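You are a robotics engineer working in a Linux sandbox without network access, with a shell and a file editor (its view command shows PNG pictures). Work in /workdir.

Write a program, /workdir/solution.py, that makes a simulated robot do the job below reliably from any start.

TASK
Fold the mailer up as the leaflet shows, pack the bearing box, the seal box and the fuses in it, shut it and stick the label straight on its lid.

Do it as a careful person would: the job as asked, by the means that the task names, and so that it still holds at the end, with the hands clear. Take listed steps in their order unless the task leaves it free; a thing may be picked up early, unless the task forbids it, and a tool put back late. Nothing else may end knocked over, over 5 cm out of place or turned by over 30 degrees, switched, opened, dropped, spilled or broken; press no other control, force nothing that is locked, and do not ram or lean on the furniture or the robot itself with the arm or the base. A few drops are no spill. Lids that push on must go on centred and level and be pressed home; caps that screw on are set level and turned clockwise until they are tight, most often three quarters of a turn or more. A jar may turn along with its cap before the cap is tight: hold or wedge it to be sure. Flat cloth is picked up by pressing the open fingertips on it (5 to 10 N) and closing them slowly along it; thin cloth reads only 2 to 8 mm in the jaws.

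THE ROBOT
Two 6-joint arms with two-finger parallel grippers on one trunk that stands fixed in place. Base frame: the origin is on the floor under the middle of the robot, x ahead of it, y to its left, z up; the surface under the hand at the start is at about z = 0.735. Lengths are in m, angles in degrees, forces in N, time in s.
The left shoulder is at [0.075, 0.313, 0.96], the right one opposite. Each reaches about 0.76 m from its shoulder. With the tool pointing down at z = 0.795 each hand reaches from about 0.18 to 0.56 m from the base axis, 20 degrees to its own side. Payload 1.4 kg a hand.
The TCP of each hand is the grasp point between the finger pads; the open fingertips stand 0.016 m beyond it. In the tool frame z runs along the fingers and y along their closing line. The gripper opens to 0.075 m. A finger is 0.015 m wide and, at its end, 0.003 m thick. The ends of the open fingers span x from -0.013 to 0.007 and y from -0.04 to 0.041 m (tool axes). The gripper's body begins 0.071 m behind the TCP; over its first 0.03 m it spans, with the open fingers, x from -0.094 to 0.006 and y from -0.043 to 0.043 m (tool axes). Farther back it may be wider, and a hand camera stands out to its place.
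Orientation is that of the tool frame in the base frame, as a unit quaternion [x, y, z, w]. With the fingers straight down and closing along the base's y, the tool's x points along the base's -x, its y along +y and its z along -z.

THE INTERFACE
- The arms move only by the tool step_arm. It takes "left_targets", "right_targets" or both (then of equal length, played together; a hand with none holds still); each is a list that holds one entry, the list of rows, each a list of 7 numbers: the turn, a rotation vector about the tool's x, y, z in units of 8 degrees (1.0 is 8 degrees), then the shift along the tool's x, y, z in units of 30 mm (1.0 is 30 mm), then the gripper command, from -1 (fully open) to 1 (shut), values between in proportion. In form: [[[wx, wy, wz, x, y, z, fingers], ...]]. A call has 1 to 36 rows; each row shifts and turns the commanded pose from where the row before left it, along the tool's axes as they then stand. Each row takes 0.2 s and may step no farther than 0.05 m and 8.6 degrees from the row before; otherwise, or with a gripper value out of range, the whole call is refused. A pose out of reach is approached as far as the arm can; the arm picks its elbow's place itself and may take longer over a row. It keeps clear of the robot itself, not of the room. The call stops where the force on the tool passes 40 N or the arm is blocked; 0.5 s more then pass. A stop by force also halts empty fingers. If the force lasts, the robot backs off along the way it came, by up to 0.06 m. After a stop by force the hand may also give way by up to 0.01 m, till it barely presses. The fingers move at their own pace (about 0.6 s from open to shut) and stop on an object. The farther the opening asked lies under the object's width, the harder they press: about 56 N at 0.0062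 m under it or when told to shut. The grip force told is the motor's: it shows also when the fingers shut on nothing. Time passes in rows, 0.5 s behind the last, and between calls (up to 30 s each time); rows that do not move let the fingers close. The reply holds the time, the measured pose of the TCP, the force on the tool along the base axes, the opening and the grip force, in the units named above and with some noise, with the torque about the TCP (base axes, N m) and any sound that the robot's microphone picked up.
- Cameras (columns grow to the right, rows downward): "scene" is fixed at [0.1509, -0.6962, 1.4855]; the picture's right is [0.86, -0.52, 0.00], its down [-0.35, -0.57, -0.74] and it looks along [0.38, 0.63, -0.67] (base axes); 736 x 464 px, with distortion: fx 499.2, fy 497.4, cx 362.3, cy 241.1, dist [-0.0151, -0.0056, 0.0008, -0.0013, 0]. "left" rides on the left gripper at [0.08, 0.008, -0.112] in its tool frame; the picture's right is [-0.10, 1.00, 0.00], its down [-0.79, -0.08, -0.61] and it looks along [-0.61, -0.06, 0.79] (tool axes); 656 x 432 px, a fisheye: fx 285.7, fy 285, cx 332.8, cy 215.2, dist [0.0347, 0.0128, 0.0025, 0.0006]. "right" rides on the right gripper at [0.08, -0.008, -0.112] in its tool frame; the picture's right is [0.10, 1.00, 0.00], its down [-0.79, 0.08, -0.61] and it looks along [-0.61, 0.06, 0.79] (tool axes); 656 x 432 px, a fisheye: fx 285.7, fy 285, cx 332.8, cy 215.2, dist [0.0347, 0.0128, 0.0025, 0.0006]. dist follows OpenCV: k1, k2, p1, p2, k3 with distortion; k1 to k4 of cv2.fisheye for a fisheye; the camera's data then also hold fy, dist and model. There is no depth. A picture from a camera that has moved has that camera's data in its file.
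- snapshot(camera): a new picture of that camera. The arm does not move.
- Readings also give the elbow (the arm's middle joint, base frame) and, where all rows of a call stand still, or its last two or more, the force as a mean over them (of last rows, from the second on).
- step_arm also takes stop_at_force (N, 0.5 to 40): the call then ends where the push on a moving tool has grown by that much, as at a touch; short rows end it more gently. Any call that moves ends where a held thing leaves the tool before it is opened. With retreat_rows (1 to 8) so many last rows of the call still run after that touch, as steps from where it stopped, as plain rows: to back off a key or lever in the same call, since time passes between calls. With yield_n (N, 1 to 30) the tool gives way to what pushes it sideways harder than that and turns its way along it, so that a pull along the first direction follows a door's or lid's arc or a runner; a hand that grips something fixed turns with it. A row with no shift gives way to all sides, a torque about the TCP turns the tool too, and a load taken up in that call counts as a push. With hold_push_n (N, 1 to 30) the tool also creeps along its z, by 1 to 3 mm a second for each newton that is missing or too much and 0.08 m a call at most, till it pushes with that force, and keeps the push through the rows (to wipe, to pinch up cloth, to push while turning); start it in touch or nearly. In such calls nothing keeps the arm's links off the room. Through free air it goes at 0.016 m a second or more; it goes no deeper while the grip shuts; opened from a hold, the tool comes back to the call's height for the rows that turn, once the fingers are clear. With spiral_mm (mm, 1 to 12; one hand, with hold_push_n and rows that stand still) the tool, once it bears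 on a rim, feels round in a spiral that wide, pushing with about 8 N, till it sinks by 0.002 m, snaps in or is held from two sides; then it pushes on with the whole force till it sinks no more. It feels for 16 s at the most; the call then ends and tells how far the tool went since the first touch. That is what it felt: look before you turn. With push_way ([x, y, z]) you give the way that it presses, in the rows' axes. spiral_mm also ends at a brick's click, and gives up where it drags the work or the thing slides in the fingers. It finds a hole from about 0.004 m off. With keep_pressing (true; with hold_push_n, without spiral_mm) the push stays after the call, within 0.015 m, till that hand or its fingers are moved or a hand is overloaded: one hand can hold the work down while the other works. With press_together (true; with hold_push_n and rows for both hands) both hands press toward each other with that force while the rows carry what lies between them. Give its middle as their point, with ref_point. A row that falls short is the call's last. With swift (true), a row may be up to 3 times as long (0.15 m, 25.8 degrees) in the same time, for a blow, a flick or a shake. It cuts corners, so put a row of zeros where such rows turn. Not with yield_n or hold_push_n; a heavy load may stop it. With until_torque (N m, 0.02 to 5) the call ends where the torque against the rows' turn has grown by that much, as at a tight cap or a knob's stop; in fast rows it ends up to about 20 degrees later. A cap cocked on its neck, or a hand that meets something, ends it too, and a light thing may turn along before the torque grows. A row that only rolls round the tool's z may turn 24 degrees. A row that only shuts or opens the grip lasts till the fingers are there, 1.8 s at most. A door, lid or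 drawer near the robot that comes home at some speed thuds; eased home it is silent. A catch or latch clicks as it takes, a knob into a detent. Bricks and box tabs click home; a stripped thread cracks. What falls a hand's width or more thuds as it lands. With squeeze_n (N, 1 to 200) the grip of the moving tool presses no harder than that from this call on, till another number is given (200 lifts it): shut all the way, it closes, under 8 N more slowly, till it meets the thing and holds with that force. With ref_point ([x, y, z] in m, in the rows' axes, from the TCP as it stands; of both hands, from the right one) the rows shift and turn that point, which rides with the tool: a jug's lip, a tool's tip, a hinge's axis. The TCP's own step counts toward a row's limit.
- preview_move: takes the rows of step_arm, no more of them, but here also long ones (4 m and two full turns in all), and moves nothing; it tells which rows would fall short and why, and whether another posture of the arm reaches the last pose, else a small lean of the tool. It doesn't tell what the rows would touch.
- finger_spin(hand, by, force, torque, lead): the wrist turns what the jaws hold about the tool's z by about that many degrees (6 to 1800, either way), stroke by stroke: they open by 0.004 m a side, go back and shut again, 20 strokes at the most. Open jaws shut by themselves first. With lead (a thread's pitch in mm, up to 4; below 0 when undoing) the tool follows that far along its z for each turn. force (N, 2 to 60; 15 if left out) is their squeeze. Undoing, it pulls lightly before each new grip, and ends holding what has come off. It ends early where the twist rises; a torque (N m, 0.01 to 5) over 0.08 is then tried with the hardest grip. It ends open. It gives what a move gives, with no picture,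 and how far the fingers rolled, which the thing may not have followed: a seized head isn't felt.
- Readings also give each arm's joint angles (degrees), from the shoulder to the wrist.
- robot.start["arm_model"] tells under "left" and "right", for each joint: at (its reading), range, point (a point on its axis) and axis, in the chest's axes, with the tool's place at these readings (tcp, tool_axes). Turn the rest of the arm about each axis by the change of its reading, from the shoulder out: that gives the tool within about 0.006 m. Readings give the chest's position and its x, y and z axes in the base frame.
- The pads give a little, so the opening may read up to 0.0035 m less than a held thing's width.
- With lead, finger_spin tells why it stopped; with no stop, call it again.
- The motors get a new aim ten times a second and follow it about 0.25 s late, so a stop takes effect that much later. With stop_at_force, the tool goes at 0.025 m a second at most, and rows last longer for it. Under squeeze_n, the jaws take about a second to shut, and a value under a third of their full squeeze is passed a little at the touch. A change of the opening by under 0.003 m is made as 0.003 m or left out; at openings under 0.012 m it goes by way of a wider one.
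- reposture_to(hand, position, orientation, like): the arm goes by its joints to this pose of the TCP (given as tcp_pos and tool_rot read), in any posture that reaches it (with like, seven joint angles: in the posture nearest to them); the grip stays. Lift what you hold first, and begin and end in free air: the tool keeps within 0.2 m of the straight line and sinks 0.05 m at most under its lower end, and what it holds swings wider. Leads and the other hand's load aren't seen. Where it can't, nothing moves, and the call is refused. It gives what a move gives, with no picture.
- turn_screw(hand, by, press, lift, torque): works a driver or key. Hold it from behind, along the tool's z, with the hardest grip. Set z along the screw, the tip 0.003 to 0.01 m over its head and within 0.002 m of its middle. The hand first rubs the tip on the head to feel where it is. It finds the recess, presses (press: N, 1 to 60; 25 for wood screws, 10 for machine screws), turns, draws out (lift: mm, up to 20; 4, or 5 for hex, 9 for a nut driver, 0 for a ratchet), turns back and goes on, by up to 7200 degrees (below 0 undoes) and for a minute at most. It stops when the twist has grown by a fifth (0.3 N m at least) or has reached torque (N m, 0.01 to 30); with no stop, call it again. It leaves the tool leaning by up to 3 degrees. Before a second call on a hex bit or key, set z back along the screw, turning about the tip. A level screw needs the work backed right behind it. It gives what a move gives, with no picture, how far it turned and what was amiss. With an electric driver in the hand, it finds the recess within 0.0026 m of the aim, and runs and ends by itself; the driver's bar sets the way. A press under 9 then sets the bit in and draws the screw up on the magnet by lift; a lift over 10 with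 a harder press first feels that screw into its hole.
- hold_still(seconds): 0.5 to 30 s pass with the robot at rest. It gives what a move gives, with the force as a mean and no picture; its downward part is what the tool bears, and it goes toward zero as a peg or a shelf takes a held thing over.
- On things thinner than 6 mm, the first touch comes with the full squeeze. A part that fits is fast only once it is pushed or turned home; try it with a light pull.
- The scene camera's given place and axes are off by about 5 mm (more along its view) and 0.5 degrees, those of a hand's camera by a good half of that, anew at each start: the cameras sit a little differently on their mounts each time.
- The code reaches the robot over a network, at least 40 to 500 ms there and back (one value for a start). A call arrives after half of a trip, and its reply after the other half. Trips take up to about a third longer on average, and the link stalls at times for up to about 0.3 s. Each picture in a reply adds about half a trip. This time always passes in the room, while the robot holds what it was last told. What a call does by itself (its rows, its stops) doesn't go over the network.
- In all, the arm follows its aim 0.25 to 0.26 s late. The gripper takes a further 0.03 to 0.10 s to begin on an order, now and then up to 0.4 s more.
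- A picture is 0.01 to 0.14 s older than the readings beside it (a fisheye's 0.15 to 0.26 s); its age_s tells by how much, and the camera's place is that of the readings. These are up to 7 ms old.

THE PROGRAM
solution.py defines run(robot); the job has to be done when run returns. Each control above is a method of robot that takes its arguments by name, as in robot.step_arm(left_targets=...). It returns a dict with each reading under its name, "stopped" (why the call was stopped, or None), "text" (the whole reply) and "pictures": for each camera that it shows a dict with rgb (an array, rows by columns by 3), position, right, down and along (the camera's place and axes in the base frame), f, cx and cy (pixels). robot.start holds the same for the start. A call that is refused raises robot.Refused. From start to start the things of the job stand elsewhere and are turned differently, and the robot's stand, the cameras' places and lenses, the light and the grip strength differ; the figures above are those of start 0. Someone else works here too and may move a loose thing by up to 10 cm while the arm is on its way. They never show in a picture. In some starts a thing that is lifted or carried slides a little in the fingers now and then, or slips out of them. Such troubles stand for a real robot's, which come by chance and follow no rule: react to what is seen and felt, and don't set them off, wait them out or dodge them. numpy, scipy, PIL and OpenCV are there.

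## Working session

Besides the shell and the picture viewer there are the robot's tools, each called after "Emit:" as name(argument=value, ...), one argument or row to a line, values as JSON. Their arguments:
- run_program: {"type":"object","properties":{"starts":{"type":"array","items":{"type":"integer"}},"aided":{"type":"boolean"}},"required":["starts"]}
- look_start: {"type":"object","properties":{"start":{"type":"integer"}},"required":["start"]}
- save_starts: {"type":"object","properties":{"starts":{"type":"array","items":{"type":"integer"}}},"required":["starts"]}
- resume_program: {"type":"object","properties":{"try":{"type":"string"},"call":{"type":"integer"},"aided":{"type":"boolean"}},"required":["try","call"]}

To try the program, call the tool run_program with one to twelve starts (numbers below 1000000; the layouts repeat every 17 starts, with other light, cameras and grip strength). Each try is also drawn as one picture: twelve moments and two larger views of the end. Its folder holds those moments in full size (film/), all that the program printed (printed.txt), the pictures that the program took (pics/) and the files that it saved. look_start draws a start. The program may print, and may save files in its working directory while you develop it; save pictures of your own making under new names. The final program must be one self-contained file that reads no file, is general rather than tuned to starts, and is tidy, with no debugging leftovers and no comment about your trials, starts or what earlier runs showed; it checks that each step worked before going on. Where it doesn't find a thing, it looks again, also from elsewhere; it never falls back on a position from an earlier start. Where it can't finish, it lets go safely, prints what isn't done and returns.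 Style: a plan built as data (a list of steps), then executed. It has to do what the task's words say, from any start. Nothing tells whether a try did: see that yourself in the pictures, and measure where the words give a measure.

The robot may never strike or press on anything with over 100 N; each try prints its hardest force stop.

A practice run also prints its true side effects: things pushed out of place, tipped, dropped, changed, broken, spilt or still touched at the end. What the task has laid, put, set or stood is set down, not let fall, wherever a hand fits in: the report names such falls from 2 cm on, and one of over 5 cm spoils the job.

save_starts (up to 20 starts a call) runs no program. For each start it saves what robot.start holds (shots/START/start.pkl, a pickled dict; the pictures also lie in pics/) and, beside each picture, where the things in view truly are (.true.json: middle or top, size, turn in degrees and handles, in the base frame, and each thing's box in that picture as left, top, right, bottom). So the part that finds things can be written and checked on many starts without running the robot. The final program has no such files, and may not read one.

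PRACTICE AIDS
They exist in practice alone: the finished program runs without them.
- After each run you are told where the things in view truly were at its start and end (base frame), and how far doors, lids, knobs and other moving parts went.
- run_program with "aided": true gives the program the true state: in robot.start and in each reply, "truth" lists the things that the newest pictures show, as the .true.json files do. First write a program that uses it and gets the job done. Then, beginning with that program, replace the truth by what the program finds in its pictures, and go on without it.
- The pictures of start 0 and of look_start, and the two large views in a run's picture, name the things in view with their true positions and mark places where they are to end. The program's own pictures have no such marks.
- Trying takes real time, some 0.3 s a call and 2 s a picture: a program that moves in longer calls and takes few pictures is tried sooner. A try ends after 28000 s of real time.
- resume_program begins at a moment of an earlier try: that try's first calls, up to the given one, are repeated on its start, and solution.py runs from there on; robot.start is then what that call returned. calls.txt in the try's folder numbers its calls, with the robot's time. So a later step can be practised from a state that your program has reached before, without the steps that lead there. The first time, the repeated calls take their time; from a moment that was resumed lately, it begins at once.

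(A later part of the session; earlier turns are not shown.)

```bash
cd /workdir; cat dev/prim.py
```

```text
UP=np.array([0,0,1.])
def low(R): return max(-6*R[2,0],9*R[2,0])
def hold(b,h,u,v,N=22,z=3,**lean):
    R=tool(h,**lean); z+=low(R); b.go(h,b.aim(R,[u,v,z+20],0))
    b.hands.move(pace=4,**{h:[b.aim(R,[u,v,z],0),b.aim(R,[u,v,z-2],0),b.aim(R,[u,v,z-3],0),b.aim(R,[u,v,z],0,[0,0,-N])]})
def unhold(b,h,up=40):
    a=b.hands.aims[h]._replace(force=NO_FORCE); b.hands.move(**{h:[a,a.moved([0,0,up])]})
def park(b,h): b.go(h,Aim(pose(tool(h,out=20,back=10),[350,b.mailer.frame[1,3]+SIDE[h]*290,TABLE+180]),0))
def braced(b,h,way,pace=4,share=0.5):
    o=b.hands.aims[OTHER[h]]
    if o.force[2]>-5: return b.hands.move(pace=pace,**{h:way})
    b.hands.move(pace=pace,**{h:way,OTHER[h]:[o._replace(force=np.r_[-share*a.force[:2],o.force[2]]) for a in way]})
class Arc:
    def __init__(s,b,name,along):
        p,ax=crease_line(name); s.b=b; s.out=np.array([*PANELS[name].outward,0.]); s.p=p+along*np.abs(ax); s.T=b.mailer.panels[PANELS[name].parent]
    def dirs(s,a): return s.T[:3,:3]@(s.out*cosd(a)+UP*sind(a)),s.T[:3,:3]@(UP*cosd(a)-s.out*sind(a))
    def aim(s,R,a,r,off,w,rad=0,tan=0,pad=0):
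        e,t=s.dirs(a); return aim_in(np.eye(4),s.b.mailer.frame[:3,:3]@R,carry(s.T,s.p)+r*e-off*t,w,-rad*e+tan*t,pad)
    def read(s,n,off=0,dz=0,by=0):
        d=carry(inverse(s.T),n.point-[0,0,dz]+by)-s.p; r=np.hypot(d[2],d@s.out); a=(np.degrees(np.arctan2(d[2],d@s.out)+off/r)+60)%360-60; e,t=s.dirs(a); return a,r,-n.force@e,n.force@t
def prise(b,h,name,along,L,R,radial=7.5,top=35,T=4,w=45,holder=None):
    H=b.hands; A=Arc(b,name,along); pad=np.sign(R[:,1]@A.out); dz=low(R)
    def at(a,rad,tan,r=L-1.5): return A.aim(R,a,r,1.5,w,rad,tan,pad).moved([0,0,dz])
    def rd(): return ' |a=%.1f r=%.1f R=%.1f T=%.1f'%A.read(H.state(h),1.5,dz)
    b.go(h,at(0,0,0,L+5).moved([0,0,15]))
    if holder: hold(b,OTHER[h],**holder)
    H.move(pace=3,**{h:[at(0,0,0,L+5),at(0,0,0,L+5).moved([0,0,-2]),at(0,0,-4,L+5).moved([0,0,-2])]}); n=H.state(h)
    o='prise dz=%.1f'%(n.point[2]-TABLE-dz)+rd(); dz=n.point[2]-TABLE
    braced(b,h,[at(0,1,-3,L+5),at(0,3,-3,L),at(0,radial,-3),at(0,radial,-3)],2)
    for a in (0,15,top):
        if a: braced(b,h,[at(x,radial,T*min(x/25,1)) for x in range(0 if a==15 else 20,a+1,5)],2.5)
        o+=rd()
        if not OFFLINE and A.read(H.state(h))[1]<L-10: b.show(o); raise Trouble('slipped')
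    b.show(o)
    braced(b,h,[at(a-5,radial*0.7,T*0.6),at(a*0.5,3,0),at(a*0.4,0,0,L+10)],6)
def sweep(b,h,name,along,L,Rof,angles,T=2,most=20,depth=8,w=45):
    """pad behind the edge"""
    H=b.hands; A=Arc(b,name,along); o='sweep'; last=angles[0]; M=b.mailer.frame[:3,:3]; pad=np.sign((M@Rof(last))[:,1]@A.dirs(0)[0])
    def padangle(a): n=-pad*(M@Rof(a))[:,1]; e,t=A.dirs(0); return np.degrees(np.arctan2(-n@e,n@t))
    def by(a): return depth*A.dirs(max(a,padangle(a)))[0]-[0,0,low(Rof(a))]
    def at(a,T,r=L): return A.aim(Rof(a),a,r,1.5,w,(T+1.5)*np.tan(np.radians(max(0,padangle(a)-a-30))) if T else 0,T,pad).moved(-by(a))
    H.move(pace=5,**{h:[at(last,0,L+depth),at(last,0,L+1)]})
    for a in angles[1:]:
        braced(b,h,[at(x,T) for x in np.linspace(last,a,2+int(abs(a-last)/5))[(last!=angles[0]):]]); last=a
        m=A.read(H.state(h),1.5,by=by(a)); o+=f' |{a:.0f}:'+'%.0f r%.0f R%.0f T%.1f'%m+(' (%.0f)'%b.robot.last['mailer '+name]['now'] if 'mailer '+name in b.robot.last else ''); T=np.clip(m[3],1,most)
    b.show(o); return at,T
def pinch(b,h,name,along,L,R0,top,S=16,N=24,gap=6,d=7,under=2):
    H=b.hands; A=Arc(b,name,along); pad=-np.sign(R0[:,1]@A.out); ax=crease_line(name)[1]; w0=min(75,L+d+gap); L=L*cosd(b.mailer.folds[name])
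    def at(a,w,cmd,N,dd=2,z=0,k=1):
        R=rot(ax*np.radians(a-3.5))@R0; c=min(a/3,18)
        x=b.aim(R,A.p-dd*A.out+[0,0,1.5+low(R)+z],w,N*(A.out*sind(c)-UP*cosd(c)),pad)
        return x._replace(opening=cmd,pad=k*pad*w/cmd)
    def rd():
        n=H.state(h); R=b.mailer.frame[:3,:3].T@n.pose[:3,:3]; p=carry(inverse(b.mailer.frame),n._replace(pad=pad).point)-A.p
        return ' |%.0f d%.1f z%.1f w%.1f N%.0f g%.0f'%(np.degrees(rotvec(R@R0.T)@ax),-p@A.out,p[2]-1.5,n.opening,-n.force[2],H.reply[h+'_gripper_force'])
    b.go(h,at(0,w0,w0,0,d,z=35))
    H.move(pace=6,**{h:[at(0,w0,w0,0,d,6),at(0,w0,w0,0,d,3),at(0,w0,w0,0,d),at(0,w0,w0,0,d,-3),at(0,w0,w0,10,d,k=0.5)]}); o='pinch '+name
    H.move(squeeze=4,**{h:[at(0,L+d,L-5,10,d,k=0.5)]*3}); o+=rd(); c=L-11
    H.move(**{h:[at(0,L+d,L-5,N,d,k=0.7)]}); H.move(squeeze=S,**{h:[at(0,L+2,c,N,k=0.7)]*2}); o+=rd()
    H.move(pace=7,**{h:[at(x,L+2,c,N*np.interp(x,[25,60],[1,0.6])) for x in np.linspace(0,top,1+int(top/5.8+1))[1:]]}); o+=rd(); a=top
    H.wait(2); b.show(o+rd())
    H.move(pace=6,**{h:[at(a*0.75,L+2,c,N*0.6),at(a*0.5,L+2,c,N*0.3),at(a*0.5,L+8,L+8,0,3),at(a*0.5,L+8,L+8,0,3),at(a*0.3,70,70,0,6,45)]})
def ear(b,h,name,top=155,wait=3,tilt=0):
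    H=b.hands; p,ax=crease_line(name); s=SIDE[h]; k=np.sign(PANELS[name].corners[0][0]); wall=PANELS[name].parent
    G=pose(axes([-k,0,0],np.array([0,s*k,0.]))@rot_y(tilt),[k*(56.5+34),s*(89.85+30),1.5])
    def P(a): return b.mailer.folded({name:a}).panels[name]@G
    def at(a,w,up=0): return Aim(pose(P(max(a,a1))[:3,:3],P(a)[:3,3])@shift(0,0,-up),w)
    a1=32 if k<0 else 10
    a0=b.mailer.folds[name]; b.go(h,at(a0,50,35)); H.move(pace=5,squeeze=20,**{h:[at(a0,50),at(a1,14),at(a1,0),at(a1,0),at(a1,0)]}); a0=a1; b.show('ear gripped',h)
    H.move(pace=7,**{h:[at(a,0) for a in np.linspace(a0,top,1+int((top-a0)/5.8+1))[1:]]}); b.show('ear',h); H.wait(wait); rest=0.63*(top-10)
    H.move(pace=7,**{h:[at(a,0) for a in np.linspace(top,rest,13)[1:]]+[at(rest,20)]*3+[at(rest,20,40)]}); b.expect({name:rest})
def roll(b,h,U=-15):
    H=b.hands; s=SIDE[h]
    def at(v,z,out,w,fv,fz,pad=-1): return b.aim(tool(h,out=out,back=27),[U,s*v,z],w,[0,s*fv,fz],s*pad)
    b.go(h,at(228,30,35,0,0,0)); H.move(pace=5,**{h:at(222,10,35,0,0,0)})
    braced(b,h,[at(*row) for row in ((204,10,35,0,0,0),(192,45,35,0,-0.5,1),(165,80,30,0,-1,1),(128,102,20,0,-1.5,0.5))],6); b.show('up',h)
    for row in ((90,108,12,20,-2,0),(70,104,10,40,-2.5,-2),(52,88,10,60,-1,-2),(42,62,10,70,0,-3),(48,40,10,70,1.5,-2.5),(62,26,8,60,2,-1.5),(74,20,5,40,2.5,-1),(90,20,2,0,0,-3,0),(90,20,2,0,0,-3,0)):
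        braced(b,h,[at(*row)]); b.show(str(row[:2])+' g%.0f'%H.reply[h+'_gripper_force'],h)
    b.snap(h,sync=False); H.grip(h,40); b.show('open',h); H.move(**{h:at(90,110,0,40,0,0,0).moved([-40,0,0])}); b.snap()
def push_round(b,h,name,along,r,Rof,top,T):
    H=b.hands; A=Arc(b,name,along); a0=b.mailer.folds[name]
    def at(a,T,r=r):
        x=A.aim(Rof(a),a,r,3,0,0,T); return x.moved([0,0,max(0,TABLE+3+low(Rof(a))-x.pose[2,3])])
    first=at(a0-15,0,r+26); b.go(h,first.moved(-20*first.pose[:3,2]))
    H.move(pace=5,**{h:[first,at(a0-15,0)]+[at(a,T*min(1,(a-a0)/25)) for a in np.linspace(a0,top,14)]+[at(top,T)]})
    b.show('round %.0f r%.0f R%.1f T%.1f'%A.read(H.state(h),3),h); rest=0.55*(top-10); end=at(rest-20,0)
    H.move(pace=7,**{h:[at(a,T*max(0,a-rest)/(top-rest)) for a in np.linspace(top,rest-20,8)]+[end.moved(-40*end.pose[:3,2])]}); b.expect({name:rest})
def back_ear(b,h):
    name=h+' back ear'; o=OTHER[h]; park(b,o)
    pinch(b,h,name,82,52.75,tool(h,back=8),42,S=9,N=16,gap=8,d=9); b.expect({name:20})
    hold(b,o,u=15,v=-SIDE[h]*70,out=25,N=12)
    push_round(b,h,name,83,38,lambda a:tool(h,out=np.interp(a,[30,130],[35,15])),156,1.7); unhold(b,o); b.snap(h)
def ear_grip(b,h,lean):
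    """pose in the flat back ear's frame; lean = back lean of the hand with the wall upright"""
    up=b.mailer.folded({'back wall':90,h+' back ear':90})
    return inverse(up.panels[h+' back ear'])@b.mailer.frame@pose(tool(h,back=lean),[34,SIDE[h]*89.85,30])
def raise_back(b,h,top,lean,M=230,share=0.5,keep=0,ear=90,home=None):
    H=b.hands; W='back wall'; a0=b.mailer.folds[W]; G=ear_grip(b,h,lean+90-top)
    def at(a,w,m=0,N=0,up=0):
        F=b.mailer.frame; T=b.mailer.folded({W:a,h+' back ear':np.interp(a,[max(a0,0.63*top-6),top],[90,ear])}).panels[h+' back ear']@G; d=carry(inverse(F),T[:3,3])-[56.5,0,1.5]; d[1]=0
        return Aim(T@shift(0,0,-up),w,F[:3,:3]@(share*m*np.array([-d[2],0,d[0]])/(d@d)-N*UP))
    b.go(h,at(a0,40,up=50)); H.move(pace=5,squeeze=200,**{h:[at(a0,40),at(a0,0),at(a0,0),at(a0,0)]}); b.show('gripped',h)
    if home is not None: b.mailer=Mailer(home,b.mailer.folds); H.move(pace=5,**{h:at(a0,0)})
    H.move(pace=4,**{h:[at(a,0,M*min(1,(a-a0)/(25 if a0>5 else 5)),2) for a in np.linspace(a0,top,16)[1:]]+[at(top,0,M,keep)]}); b.show('raised',h)
    b.expect({W:top})
    def release(): rest=0.5*(top-10); b.expect({W:rest}); H.move(pace=5,**{h:[at(top,0,M),at((top+rest)/2,0,M/2),at(rest,0),at(rest,30),at(rest,30,up=50)]})
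    return release
HOME=shift(378,-85,TABLE)
def let_go(b,h,w=30,up=50):
    a=b.hands.aims[h]._replace(force=NO_FORCE); c=a._replace(opening=w); b.hands.move(pace=5,**{h:[a,c,c,c._replace(pose=c.pose@shift(0,0,-up))]})
def ear_pose(b,h,a):
    s=SIDE[h]; name=h+' front ear'; G=pose(axes([1,0,0],np.array([0,-s,0.])),[-(56.5+30),s*(89.85+30),1.5])
    return b.mailer.folded({name:a,'front wall':89}).panels[name]@G
def front_ear(b,h,top=157):
    H=b.hands; name=h+' front ear'; s=SIDE[h]; o=OTHER[h]
    hold(b,o,u=-8,v=-s*120,out=25,back=15,N=13); b.expect({'front wall':88})
    def at(a,w,up=0): return Aim(pose(ear_pose(b,h,max(a,32))[:3,:3],ear_pose(b,h,a)[:3,3])@shift(0,0,-up),w)
    a0=b.mailer.folds[name]; b.go(h,at(a0,50,40)); H.move(pace=5,squeeze=200,**{h:[at(a0,50),at(32,30),at(32,0),at(32,0),at(32,0)]})
    H.move(pace=7,**{h:[at(a,0) for a in np.linspace(32,top,23)[1:]]}); b.show('ear',h)
    H.move(pace=7,**{h:[at(a,0) for a in np.linspace(top,90,13)[1:]]+[at(90,20)]*3+[at(90,20,45)]}); b.expect({name:90}); unhold(b,o)
def tip_side(b,h,tip=42):
    H=b.hands; s=SIDE[h]; o=OTHER[h]; b.go(o,b.aim(tool(o,out=20,back=10),[-20,-s*290,170],0)); P=ear_pose(b,h,90)
    def at(w,up=0): return Aim(P@shift(0,0,-up),w)
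    b.go(h,at(40,40)); H.move(pace=5,squeeze=200,**{h:[at(40),at(0),at(0),at(0)]})
    F=b.mailer.frame@shift(0,s*93.3,0)
    def tipped(a): return Aim(F@shift(0,0,min(a/5,2))@pose(rot_x(-s*a))@inverse(F)@P,0,-UP*min(a/20,1))
    H.move(pace=5,**{h:[tipped(a) for a in np.linspace(0,tip,10)]}); b.show('tipped',h); b.snap('scene',sync=False)
    H.move(pace=5,**{h:[tipped(a) for a in np.linspace(tip,0,10)]+[at(20)]*3+[at(20,45)]}); b.expect({h+' outer wall':18}); b.snap(h)
def hold_wall(b,h,N=10,u=5,back=42):
    H=b.hands; R=tool(h,back=back); p=[u,SIDE[h]*90,34]; a=b.aim(R,p,40); b.go(h,a._replace(pose=a.pose@shift(0,0,-50)))
    H.move(pace=5,squeeze=200,**{h:[a,b.aim(R,p,0),b.aim(R,p,0),b.aim(R,p,0),b.aim(R,p,0,[0,0,-N])]})
def carry_box(b,h,x,y,psi):
    clamp_front(b,h,N=0,v=40,out=35); H=b.hands; F=b.mailer.frame; G=pose(rot_z(psi),[x,y,TABLE]); a=H.aims[h]
    H.move(pace=8,**{h:[a._replace(pose=between(F,G,t)@inverse(F)@a.pose) for t in (.25,.5,.75,1,1)]}); b.mailer=Mailer(G,b.mailer.folds); let_go(b,h); b.snap()
def top(b,h,N=18,u=-25): hold(b,h,u=u,v=SIDE[h]*90,z=61,back=20,out=38,N=N); b.show('top',h)
def clamp_front(b,h,N=12,v=58,out=45):
    H=b.hands; R=tool(h,yaw=90,out=out); p=[-57.5,SIDE[h]*v,39]; a=b.aim(R,p,30); b.go(h,a._replace(pose=a.pose@shift(0,0,-50)))
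    H.move(pace=5,squeeze=200,**{h:[a,b.aim(R,p,0),b.aim(R,p,0),b.aim(R,p,0),b.aim(R,p,0,[0,0,-N])]}); b.show('clamp',h)
def wing(b,h,most=105):
    H=b.hands; name=h+' lid wing'; s=SIDE[h]; clamp_front(b,OTHER[h],v=50); b.expect({'back wall':88})
    G=inverse(b.mailer.folded({'back wall':90,'lid':0,name:0}).panels[name])@b.mailer.frame@pose(tool(h,yaw=90,out=45),[56.5,s*113,130])
    def at(a,w,up=0): return Aim(b.mailer.folded({name:a}).panels[name]@G@shift(0,0,-up),w)
    a0=b.mailer.folds[name]; b.go(h,at(a0,50,50)); H.move(pace=5,squeeze=200,**{h:[at(a0,50)]+[at(a0,0)]*3})
    H.move(pace=7,**{h:[at(a,0) for a in np.linspace(a0,most,19)[1:]]}); b.show('wing',h); b.expect({name:54})
    H.move(pace=7,**{h:[at(a,0) for a in np.linspace(most,58,9)[1:]]+[at(58,20)]*3+[at(58,20,55)]})
    flatten(b,h); b.snap(h); let_go(b,OTHER[h]); b.snap()
def flatten(b,h):
    H=b.hands; name=h+' lid wing'; A=Arc(b,name,178); R=tool(h,yaw=90,out=55,back=-3); pad=-np.sign(R[0,1]); a0=b.mailer.folds[name]
    def at(a,T,w=58,r=36): return A.aim(R,a,r,3,w,0,T,pad)
    first=at(a0-22,0); b.go(h,first._replace(pose=first.pose@shift(0,0,-25)))
    H.move(pace=5,**{h:[first]+[at(a,3.4*min(1,(a-a0)/40)) for a in np.linspace(a0,135,9)]}); b.show('slid',h)
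    H.move(pace=5,squeeze=25,**{h:[at(150,2,32),at(172,0,0),at(172,0,0),at(172,0,0)]}); b.show('flat',h); b.expect({name:95}); last=at(70,0,66,44)
    H.move(pace=5,**{h:[at(150,1,32),at(125,1,50),at(100,0,58),last,last._replace(pose=last.pose@shift(0,0,-30))]})
def backstop(b,h): hold(b,h,u=64,v=SIDE[h]*45,z=0,yaw=0,out=54,back=0,N=14); b.show('stop',h)
def tuck(b,h='right',top=108,tilt=29,out=50):
    H=b.hands; o=OTHER[h]; clamp_front(b,o,N=4,v=52,out=45); F=b.mailer.frame; K=inverse(F)@H.aims[o].pose; b.expect({'back wall':90,'lid':0,'tuck flap':0})
    G=inverse(b.mailer.panels['tuck flap'])@F@pose(tool(h,yaw=90,out=out),[56.5,-40,169.2+28])
    def box(a): return F@shift(58,0,0)@pose(rot_y(a))@shift(-58,0,0)
    def at(t,a,w,up=0,f=0): return Aim(Mailer(box(a),{**b.mailer.folds,'tuck flap':t}).panels['tuck flap']@G@shift(0,0,-up),w,box(a)[:3,:3]@[1.8*f,0,-3*f])
    def keep(a,f=0): return Aim(box(a)@K,0,box(a)[:3,:3]@[-1.8*f,0,0])
    b.go(h,at(0,0,50,45)); H.move(pace=5,squeeze=200,**{h:[at(0,0,50)]+[at(0,0,0)]*3})
    T=np.linspace(0,top,19)[1:]; tilts=np.interp(T,[40,top-10],[0,tilt])
    H.move(pace=5,**{h:[at(t,a,0,f=min(t/10,1)) for t,a in zip(T,tilts)],o:[keep(a,min(t/10,1)) for t,a in zip(T,tilts)]}); b.show('tuck',h,o); b.snap('scene',sync=False)
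    rest=0.6*(top-10); S=np.linspace(1,0,8)[1:]
    H.move(pace=6,**{h:[at(rest+s*(top-rest),s*tilt,0,f=s) for s in S]+[at(rest,0,30)]*2+[at(rest,0,30,45)],o:[keep(s*tilt,s) for s in S]}); b.expect({'tuck flap':rest}); let_go(b,o)
def shut(b,h='right',V=25):
    H=b.hands; backstop(b,OTHER[h]); t0=b.mailer.folds['tuck flap']; F=b.mailer.frame; extra=np.zeros(3)
    def frames(l,t): m=b.mailer.folded({'back wall':91,'lid':l,'tuck flap':t}); return shift(3,0,0)@inverse(F)@m.panels['lid'],shift(3,0,0)@inverse(F)@m.panels['tuck flap']
    def at(l,t,back,w,Ft,Fl,r,off=3):
        L,P=frames(l,t); R=tool(h,yaw=90,out=10,back=back)
        return b.aim(R,carry(P,[224.2+r,V,1.5-off]),w,Ft*P[:3,2]+Fl*L[:3,2],-np.sign(R[0,1]))
    def on_lid(l,back,w,Fl,a=22,off=3):
        L,P=frames(l,90); R=tool(h,yaw=90,out=10,back=back)
        return b.aim(R,carry(L,[224.2-a,V,1.5-off]),w,Fl*L[:3,2],np.sign(R[0,1]))
    b.go(h,at(0,t0,22,60,0,0,44,25)); H.move(pace=5,**{h:at(0,t0,22,60,0,0,44)})
    for row in ((6,85,22,56,2.8,0,42),(6,105,22,48,4.4,0,38),(14,112,22,37,5.5,2,37),(30,114,28,36,6,3.5,37),(46,114,40,36,6,3.8,35),(58,114,48,36,6.5,3.8,34),(66,112,48,36,6.5,3.8,31),(69,108,48,36,6.5,3.8,30)):
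        a=at(*row); R=F[:3,:3]@frames(*row[:2])[0][:3,:3]
        braced(b,h,[a._replace(force=a.force+R@extra)],share=0.3); extra+=0.8*(R.T@(H.state(h).force-a.force)-extra)*[0.5,0,1]
        b.expect({'lid':row[0],'tuck flap':row[1]}); b.show(f'shut{row[:2]}',h); b.snap('scene',sync=False)
    braced(b,h,[on_lid(76,36,38,6)],share=0); b.show('lid',h)
    n=H.state(h)._replace(force=NO_FORCE,opening=40); H.move(pace=5,**{h:[n.moved([0,0,3]),n.moved([-5,0,60])._replace(opening=50)]}); b.expect({'lid':74,'tuck flap':100}); b.snap()
def press_lid(b,h='right'):
    H=b.hands; R=tool(h,back=8); b.go(h,b.aim(R,[-38,0,115],50))
    for N in (4,8,14):
        H.move(pace=4,**{h:[b.aim(R,[-40,0,90],50,[0,0,-2])][N>4:]+[b.aim(R,[-42,0,61],50,[0,0,-N])]}); b.show('press',h); b.snap('scene',sync=False)
    H.move(pace=6,**{h:[b.aim(R,[-42,0,62],50),b.aim(R,[-42,0,130],50)]}); b.snap()
```

```bash
cd /workdir; cat dev/lab2.py dev/e9.py; for i in 10 11 12 13 14 15 16 17 18 19; do echo "#### e$i"; cat dev/e$i.py; done; cat mk.sh dev/dry.py dev/env.py dev/chk.py
```

```text
import pickle, time
np.set_printoptions(precision=1,suppress=True,linewidth=200)
def truth(r): return {t['name']:t for t in r.get('truth',[])}
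def E_(*v): v=np.array(v,float); return np.r_[np.radians(v[:9]),v[9:12],np.radians(v[12:15]),v[15:]]
CAL={0:dict(right=E_(-0.16,0.15,-0.03,-2.71,-1.73,2.36,-0.18,0.1,0.13,-0.25,0,0.88,-0.26,-0.84,0,-9.28,-5.64,0.0),left=E_(-0.67,0.18,-0.09,2.66,-0.89,0.82,-0.24,0.42,0.24,2,-1.79,-3.28,0.32,-0.73,0.01,9.74,0.68,-1.9))}
OFFLINE=False
def short(n): return ''.join(w[0] for w in n.split())
class Spy:
    """robot wrapper that logs"""
    def __init__(s,robot): s.robot=robot; s.start=robot.start; s.Refused=robot.Refused; s.log=[]; s.calls=0; s.th=truth(robot.start); s.last=dict(s.th); s.note={}
    def __getattr__(s,name):
        def call(**kw):
            r=getattr(s.robot,name)(**kw); s.calls+=1
            s.log.append(dict({k:v for k,v in r.items() if k!='pictures'},**({'snap':kw['camera']} if name=='snapshot' else {}),**s.note))
            s.last=truth(r); s.th.update(s.last)
            if name!='snapshot':
                for l in r['text'].split('\n'):
                    if not l.startswith(('time','left_','right_','chest','left joints','right joints','left force','right force','stops so far')): print('   >>',l[:200])
            return r
        return call
class Lab(Bench):
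    def __init__(s,robot,folds={}):
        super().__init__(Spy(robot)); s.said={}
        for h in HANDS: s.hands.arms[h].errors=CAL[0][h]; s.hands.take_readings(h)
        s.solids['feeder']=block(pose(rot_z(11),[451,-409,TABLE])@shift(-12,0,0),145,120,77)
        s.solids['items']=block(pose(rot_z(53),[562,324,TABLE]),80,240,38)
        s.solids['leaflet']=block(pose(rot_z(-5)@rot_y(25),[730,-120,TABLE])@shift(50,0,0),100,460,350)
        s.mailer=Mailer(np.eye(4),folds); s.sync()
    def true_mailer(s):
        th=s.robot.th; m=th.get('mailer') or dict(centre=np.array(AT)/1000,yaw=AT[2]-90)
        return Mailer(pose(rot_z(m['yaw']+90),[m['centre'][0]*1000,m['centre'][1]*1000,TABLE]),{**s.mailer.folds,**{n[7:]:t['now'] for n,t in th.items() if 'now' in t}})
    def sync(s,**k): s.mailer=s.true_mailer()
    def expect(s,folds):
        s.mailer=s.mailer.folded(folds)
        for n,a in folds.items(): s.robot.th['mailer '+n]={'now':a}
    def angles(s,th):
        o=' '.join(short(n[7:])+f"={t['now']:.0f}" for n,t in sorted(th.items()) if 'now' in t and abs(t['now']-s.said.get(n,0))>1.5); s.said.update({n:t['now'] for n,t in th.items() if 'now' in t and abs(t['now']-s.said.get(n,0))>1.5})
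        if 'mailer' in th:
            m=th['mailer']; M=s.mailer.frame; d=carry(inverse(M),np.array(m['centre'])*1000); a=m['yaw']+90-np.degrees(np.arctan2(M[1,0],M[0,0]))
            if np.abs(d-[0,0,1.5]).max()>1.2 or abs(a)>0.6 or m['tilt']: o+=f" M{d.round().astype(int)} {a:.0f} t{m['tilt']}"
        return o
    def show(s,tag,*hs):
        if OFFLINE: return s.report(tag)
        o=f'[{s.robot.calls}] {tag} '; M=inverse(s.mailer.frame)
        for h in hs:
            n=s.hands.state(h); o+=f"{h[0]}{carry(M,n.point).round().astype(int)} d{(M[:3,:3]@(n.point-s.hands.aims[h].point)).round().astype(int)} F{M[:3,:3]@n.force} "+(f"w{n.opening:.1f} " if abs(n.opening-s.hands.aims[h].opening)>1 else '')
        print(' '.join((o+s.angles(s.robot.last)).split()).replace('[ ','['))
    def snap(s,*cs,sync=True):
        if OFFLINE: return
        th={}
        for c in cs or ('scene','left','right'): th.update(truth(s.robot.snapshot(camera=c)))
        print(f'[{s.robot.calls}] snap',s.angles(th))
        if sync: s.sync()
def run(robot):
    b=Lab(robot,globals().get('FOLDS',{}))
    try: exp(b)
    except Trouble as e: print('TROUBLE',e); b.show('stop',*HANDS); b.snap()
    pickle.dump(b.robot.log,open('log.pkl','wb'))
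def front(b):
    H=b.hands; h='right'; o='left'; W='front wall'; V=-45
    pinch(b,h,W,V,58.2,tool(h,yaw=90),44); b.expect({W:20}); b.snap(h)
    Rof=lambda a:tool(h,yaw=90,out=np.interp(a,[30,90],[15,30]),back=np.interp(a,[40,100],[12,0]))
    H.move(**{h:b.aim(Rof(20),[-120,V,40],40,pad=np.sign(-Rof(0)[0,1]))})
    hold(b,o,u=12,v=40,out=25,back=-5,N=24)
    at,T=sweep(b,h,W,V,58.2,Rof,[20,35,60,90,120,140,155,155],T=5,w=40)
    b.snap('scene',sync=False); H.wait(4); b.show('waited',h,o)
    braced(b,h,[at(140,T*.7),at(120,T*.4),at(100,0),at(80,0),at(80,0).moved([0,0,30])],8); b.expect({W:92}); unhold(b,o); b.snap()
def back(b):
    H=b.hands; h='right'; o='left'; W='back wall'; s=SIDE[h]
    park(b,o)
    for k in range(3):
        if b.mailer.folds[W]<24: pinch(b,h,W,s*103,56,tool(h,yaw=90),50,S=18); b.expect({W:25}); b.snap(h,'scene')
    R=tool(o,yaw=90,out=25); p=np.array([0,-s*188,3+low(R)]); b.go(o,b.aim(R,p+20*UP,70)); H.move(pace=4,**{o:[b.aim(R,p,70),b.aim(R,p-3*UP,70),b.aim(R,p,70,[0,0,-24])]})
    A=Arc(b,W,s*131)
    def at(a,T,off=1.5):
        R=tool(h,yaw=np.interp(a,[25,90,150],[-50,0,45]),out=np.interp(a,[25,90,150],[58,55,45]),back=5); x=A.aim(R,a,128,off,0,0,T)
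        return x._replace(pose=x.pose@shift(-6,0,20)).moved(A.dirs(a)[1]*min(0,-20*x.pose[:3,2]@A.dirs(a)[1]))
    a0=b.mailer.folds[W]; b.go(h,at(a0,0,8).moved(-35*at(a0,0).pose[:3,2])); H.move(pace=6,**{h:at(a0,0,8)}); T=2; last=a0; out='back'
    for a in (45,65,90,115,135,150,150):
        braced(b,h,[at(x,T) for x in np.linspace(last,a,5)[1:]],7); last=a; n=H.state(h); d=n.point-H.aims[h].point; e,t=A.dirs(a)
        T=np.clip(n.force@t,1,6); out+=f' |{a}: t{d@t:.0f} r{d@e:.0f} v{d[1]:.0f} T{n.force@t:.1f} '+b.angles(b.robot.last)
    b.show(out,o); b.snap('scene',sync=False); H.wait(4)
    braced(b,h,[at(140,T*.8),at(130,T*.6),at(120,T*.4),at(110,T*.2),at(100,0),at(90,0),at(78,0),at(78,0).moved([0,s*40,20])],10); b.expect({W:90}); unhold(b,o); b.snap()
def exp(b):
    front(b); back(b); b.hands.wait(30); b.snap(); b.show('end')
#### e10
def exp(b):
    H=b.hands
    pinch(b,'right','front wall',-40,58.2,tool('right',yaw=90),42); b.snap('right'); park(b,'right')
    pinch(b,'left','back wall',103,56,tool('left',yaw=90),58); b.snap('left')
    pinch(b,'left','left inner wall',0,57.1,tool('left'),40); b.snap('left','scene')
#### e11
FOLDS={'front wall':75,'left front ear':-12,'right front ear':-12}
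def exp(b):
    H=b.hands; h='left'; o='right'; park(b,o)
    pinch(b,h,'left wall top',0,63.8,tool(h),44); b.expect({'left wall top':20}); b.snap(h)
    hold(b,o,u=10,v=-80,out=25,back=0,N=15); b.expect({'front wall':87})
    ear(b,h,'left front ear',156,0.5); unhold(b,o); b.snap(h,'scene'); hold(b,o,u=10,v=-80,out=25,back=0,N=15)
    roll(b,h)
#### e12
FOLDS={'front wall':75,'left front ear':-12,'right front ear':-12}
def exp(b):
    back_ear(b,'right')
    hold(b,'left',u=5,v=65,out=25,back=10,N=16); release=raise_back(b,'right',58,52,keep=4); unhold(b,'left')
    push_round(b,'left','left back ear',83,38,lambda a:tool('left',out=np.interp(a,[30,130],[35,15]),back=30),156,1.7); release(); b.snap('left','scene')
    front_ear(b,'left'); b.snap('left'); front_ear(b,'right'); b.snap('right'); tip_side(b,'right'); tip_side(b,'left')
#### e13
FOLDS={'front wall':86,'left front ear':81,'right front ear':20,'back wall':28,'left back ear':87,'right back ear':84}
def exp(b):
    unhold(b,'right',60); b.snap(); front_ear(b,'right'); b.snap('right'); tip_side(b,'right'); tip_side(b,'left'); b.hands.wait(0.5)
#### e14
FOLDS={'front wall':85,'left front ear':82,'right front ear':80,'back wall':35,'left back ear':87,'right back ear':84,'left outer wall':16,'right outer wall':16}
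def exp(b):
    b.snap()
    release=raise_back(b,'right',91,56,keep=12,share=0,ear=78,home=HOME); b.snap()
    roll(b,'left'); let_go(b,'right'); b.snap(); b.hands.wait(0.5)
#### e15
FOLDS={'front wall':85,'left front ear':90,'right front ear':80,'back wall':88,'left back ear':90,'right back ear':75,'left outer wall':90,'left wall top':85,'left inner wall':95,'right outer wall':12}
AT=[373,-80,-3]
def top(b,h,N=18): hold(b,h,u=-25,v=SIDE[h]*90,z=61,yaw=90,out=35,N=N)
def exp(b):
    b.snap(); park(b,'right'); hold_wall(b,'left'); roll(b,'right'); b.expect({'right outer wall':90,'right wall top':85,'right inner wall':95,'right front ear':90,'right back ear':90})
    let_go(b,'left'); b.snap(); top(b,'left'); wing(b,'right'); unhold(b,'left');  b.snap(); park(b,'left'); top(b,'right'); wing(b,'left'); unhold(b,'right'); b.snap(); b.go('left',b.aim(tool('left',out=20,back=10),[-20,300,170],0)); tuck(b); b.snap(); b.hands.wait(.5)
#### e16
FOLDS={'front wall':87,'back wall':87,**{f'{h} {n}':a for h in HANDS for n,a in (('front ear',90),('back ear',90),('outer wall',90),('wall top',82),('inner wall',98))}}
AT=[373,-80,-3]
def exp(b):
    b.snap(); park(b,'left'); carry_box(b,'right',390,-10,0); park(b,'right'); wing(b,'right'); park(b,'left'); wing(b,'left'); park(b,'left')
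    tuck(b); b.snap(); shut(b); unhold(b,'left'); b.snap(); b.hands.wait(.5)
#### e17
FOLDS={'front wall':87,'back wall':86,'left lid wing':94,'right lid wing':96,**{f'{h} {n}':a for h in HANDS for n,a in (('front ear',90),('back ear',90),('outer wall',90),('wall top',82),('inner wall',98))}}
AT=[395,-11,-1]
def exp(b):
    b.snap(); carry_box(b,'right',400,-70,0); tuck(b); b.snap(); shut(b); unhold(b,'left',0); park(b,'left'); press_lid(b); b.hands.wait(.5)
#### e18
FOLDS={'front wall':90,'back wall':90,'left lid wing':94,'right lid wing':96,'tuck flap':53,**{f'{h} {n}':a for h in HANDS for n,a in (('front ear',90),('back ear',90),('outer wall',90),('wall top',82),('inner wall',98))}}
AT=[400,-70,0]
def exp(b):
    b.snap(); shut(b); unhold(b,'left',0); park(b,'left'); b.snap(); press_lid(b); b.hands.wait(10); b.snap()
#### e19
FOLDS={'front wall':90,'back wall':90,'left lid wing':94,'right lid wing':96,'tuck flap':90,'lid':90,**{f'{h} {n}':a for h in HANDS for n,a in (('front ear',90),('back ear',90),('outer wall',90),('wall top',82),('inner wall',98))}}
AT=[398,-69,2]
def exp(b):
    b.snap(); H=b.hands; L=pose(rot_z(11),[409,-417,810]); h='right'; R=tool(h,yaw=-90,back=50,out=15)
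    def say(t): b.show(t,h); b.snap(sync=False); l=b.robot.th.get('label',{}); print('   ',[l.get(k) for k in ('centre','size','yaw','tilt','foot_top_z')])
    def at(x,z,w,up=0): a=aim_in(L,R,[x,0,z],w); return a._replace(pose=a.pose@shift(0,0,-up))
    b.go(h,at(-28,3,30,30)); H.move(pace=4,**{h:[at(-28,2,30)]})
    H.move(pace=3,squeeze=200,**{h:[at(-27,7,0)]*4+[at(-21,23,0),at(-14,45,0),at(-14,80,0)]})
    L=b.mailer.frame@shift(-1,-20,60); b.go(h,at(-12,85,0))
    H.move(pace=3,**{h:[at(-12,44,0),at(-21,23,0),at(-26,10,0)]}); hold(b,'left',12,-20,N=15,z=61,out=45,back=0); say('laid')
    H.move(pace=3,**{h:[at(-26,12,16)]*3}); say('open')
    H.move(pace=3,**{h:[at(-45,12,16)]}); say('away')
    H.move(pace=3,**{h:[at(-75,12,16)]}); say('away')
    H.move(pace=5,**{h:[at(-75,60,24)]}); say('up'); unhold(b,'left'); park(b,'left'); say('free')
    R=tool(h,back=5)
    for x in (-8,-20,-33,5,19,33):
        b.go(h,aim_in(L,R,[x,0,22],26)); H.move(pace=5,**{h:[aim_in(L,R,[x,0,0],26),aim_in(L,R,[x,0,0],26,[0,0,-9]),aim_in(L,R,[x,0,0],26,[0,0,-9]),aim_in(L,R,[x,0,0],26),aim_in(L,R,[x,0,22],26)]})
    park(b,h); say('done')
cd /workdir; cat src/*.py dev/lab2.py dev/prim.py dev/$1.py > solution.py
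# dry run of an experiment: reach and clearances.  usage: dry.py eN [x y psi]
exec(open('/workdir/dev/env.py').read()); exec(open('/workdir/dev/lab2.py').read()); exec(open('/workdir/dev/prim.py').read()); OFFLINE=True
exec(open(f'/workdir/dev/{sys.argv[1]}.py').read())
class Fake:
    Refused=Exception
    def __init__(s):
        s.start,th=load(0)
        P=[float(x) for x in sys.argv[2:5]] or globals().get('AT')
        if P: th['mailer'].update(centre=[P[0]/1000,P[1]/1000,.736],yaw=P[2]-90)
        s.start['truth']=[th['mailer']]
b=Lab(Fake(),globals().get('FOLDS',{})); H=b.hands; worst={}; rows=[0]
def play(tracks,**o):
    n=max(map(len,tracks.values())); rows[0]+=n+4
    for i in range(n):
        for h,t in tracks.items(): H.row(h,*t[min(i,len(t)-1)])
        O=b.obstacles(); B={h:b.balls(h) for h in HANDS}
        def note(k,g): worst[k]=min(worst.get(k,1e9),g)
        note('arms',ball_gap(B['left'],B['right'])-15)
        C={h:arm_balls(H.arms[h],H.led.get(h,H.angles[h]),H.aims[h].opening) for h in HANDS}
        note('cmd',min(ball_gap(C['left'],C['right']),ball_gap(C['left'],B['right']),ball_gap(B['left'],C['right']))-15)
        for h in HANDS:
            note(h[0]+':cmdbody',O.gaps(C[h])[1:3].min())
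            a=H.arms[h]; q=H.angles[h]; far=B[h][np.linalg.norm(B[h][:,:3]-B[h][0,:3],axis=1).clip(None,np.linalg.norm(B[h][:,:3]-B[h][len(FINGER_BALLS),:3],axis=1))>25]
            for k,g in zip(O.names,O.gaps(far)): note(h[0]+':'+(short(k) if k in PANELS else k),g)
            lo=a.limits[:,0].copy(); lo[2]=np.radians(18); m=np.degrees(np.minimum(q-lo,a.limits[:,1]-q)); note(f'{h[0]}:J{m.argmin()+1}',m.min())
H.play=play; H.state=lambda h:H.aims[h]; H.wait=lambda t:None; H.opening=lambda h:H.aims[h].opening
def report(tag): print(tag,' '.join(f'{k}={g:.0f}' for k,g in worst.items() if g<10)); worst.clear()
b.report=report
try: exp(b)
except Trouble as e:
    import traceback; print('TROUBLE',e,[f.lineno for f in traceback.extract_tb(e.__traceback__)]); report('end')
print('time',rows[0]/5)
import sys,pickle,glob,json
sys.path.insert(0,'/workdir/dev')
from util import load,loadpic,runpics
for f in sorted(glob.glob('/workdir/src/*.py')): exec(compile(open(f).read(),f,'exec'))
np.set_printoptions(precision=2,suppress=True,linewidth=180)
def truth(r): return {t['name']:t for t in r.get('truth',[])}
def readpose(l,h): return pose(Rotation.from_quat(l[h+'_tool_rot']).as_matrix(),1000*np.array(l[h+'_tcp_pos']))@TIP
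exec(open('/workdir/dev/env.py').read()); exec(open('/workdir/dev/lab2.py').read()); exec(open('/workdir/dev/prim.py').read()); OFFLINE=True
class Fake:
    Refused=Exception
    def __init__(s):
        s.start,th=load(0); s.start['truth']=[th['mailer']]
b=Lab(Fake()); H=b.hands
BOX={'front wall':89,'back wall':90,**{f'{h} {n}':a for h in HANDS for n,a in (('front ear',90),('back ear',90),('outer wall',90),('wall top',82),('inner wall',98))}}
def margin(h,T,w=0):
    a=H.arms[h]; q,miss=b.posture(h,T); lo=a.limits[:,0].copy(); lo[2]=np.radians(18); m=np.degrees(np.minimum(q-lo,a.limits[:,1]-q))
    g=Obstacles(ROBOT_SOLIDS).gaps(arm_balls(a,q,w)[2*len(FINGER_BALLS):])
    return (-miss if miss>1 else m.min()),m.argmin()+1,g.min(),q
```

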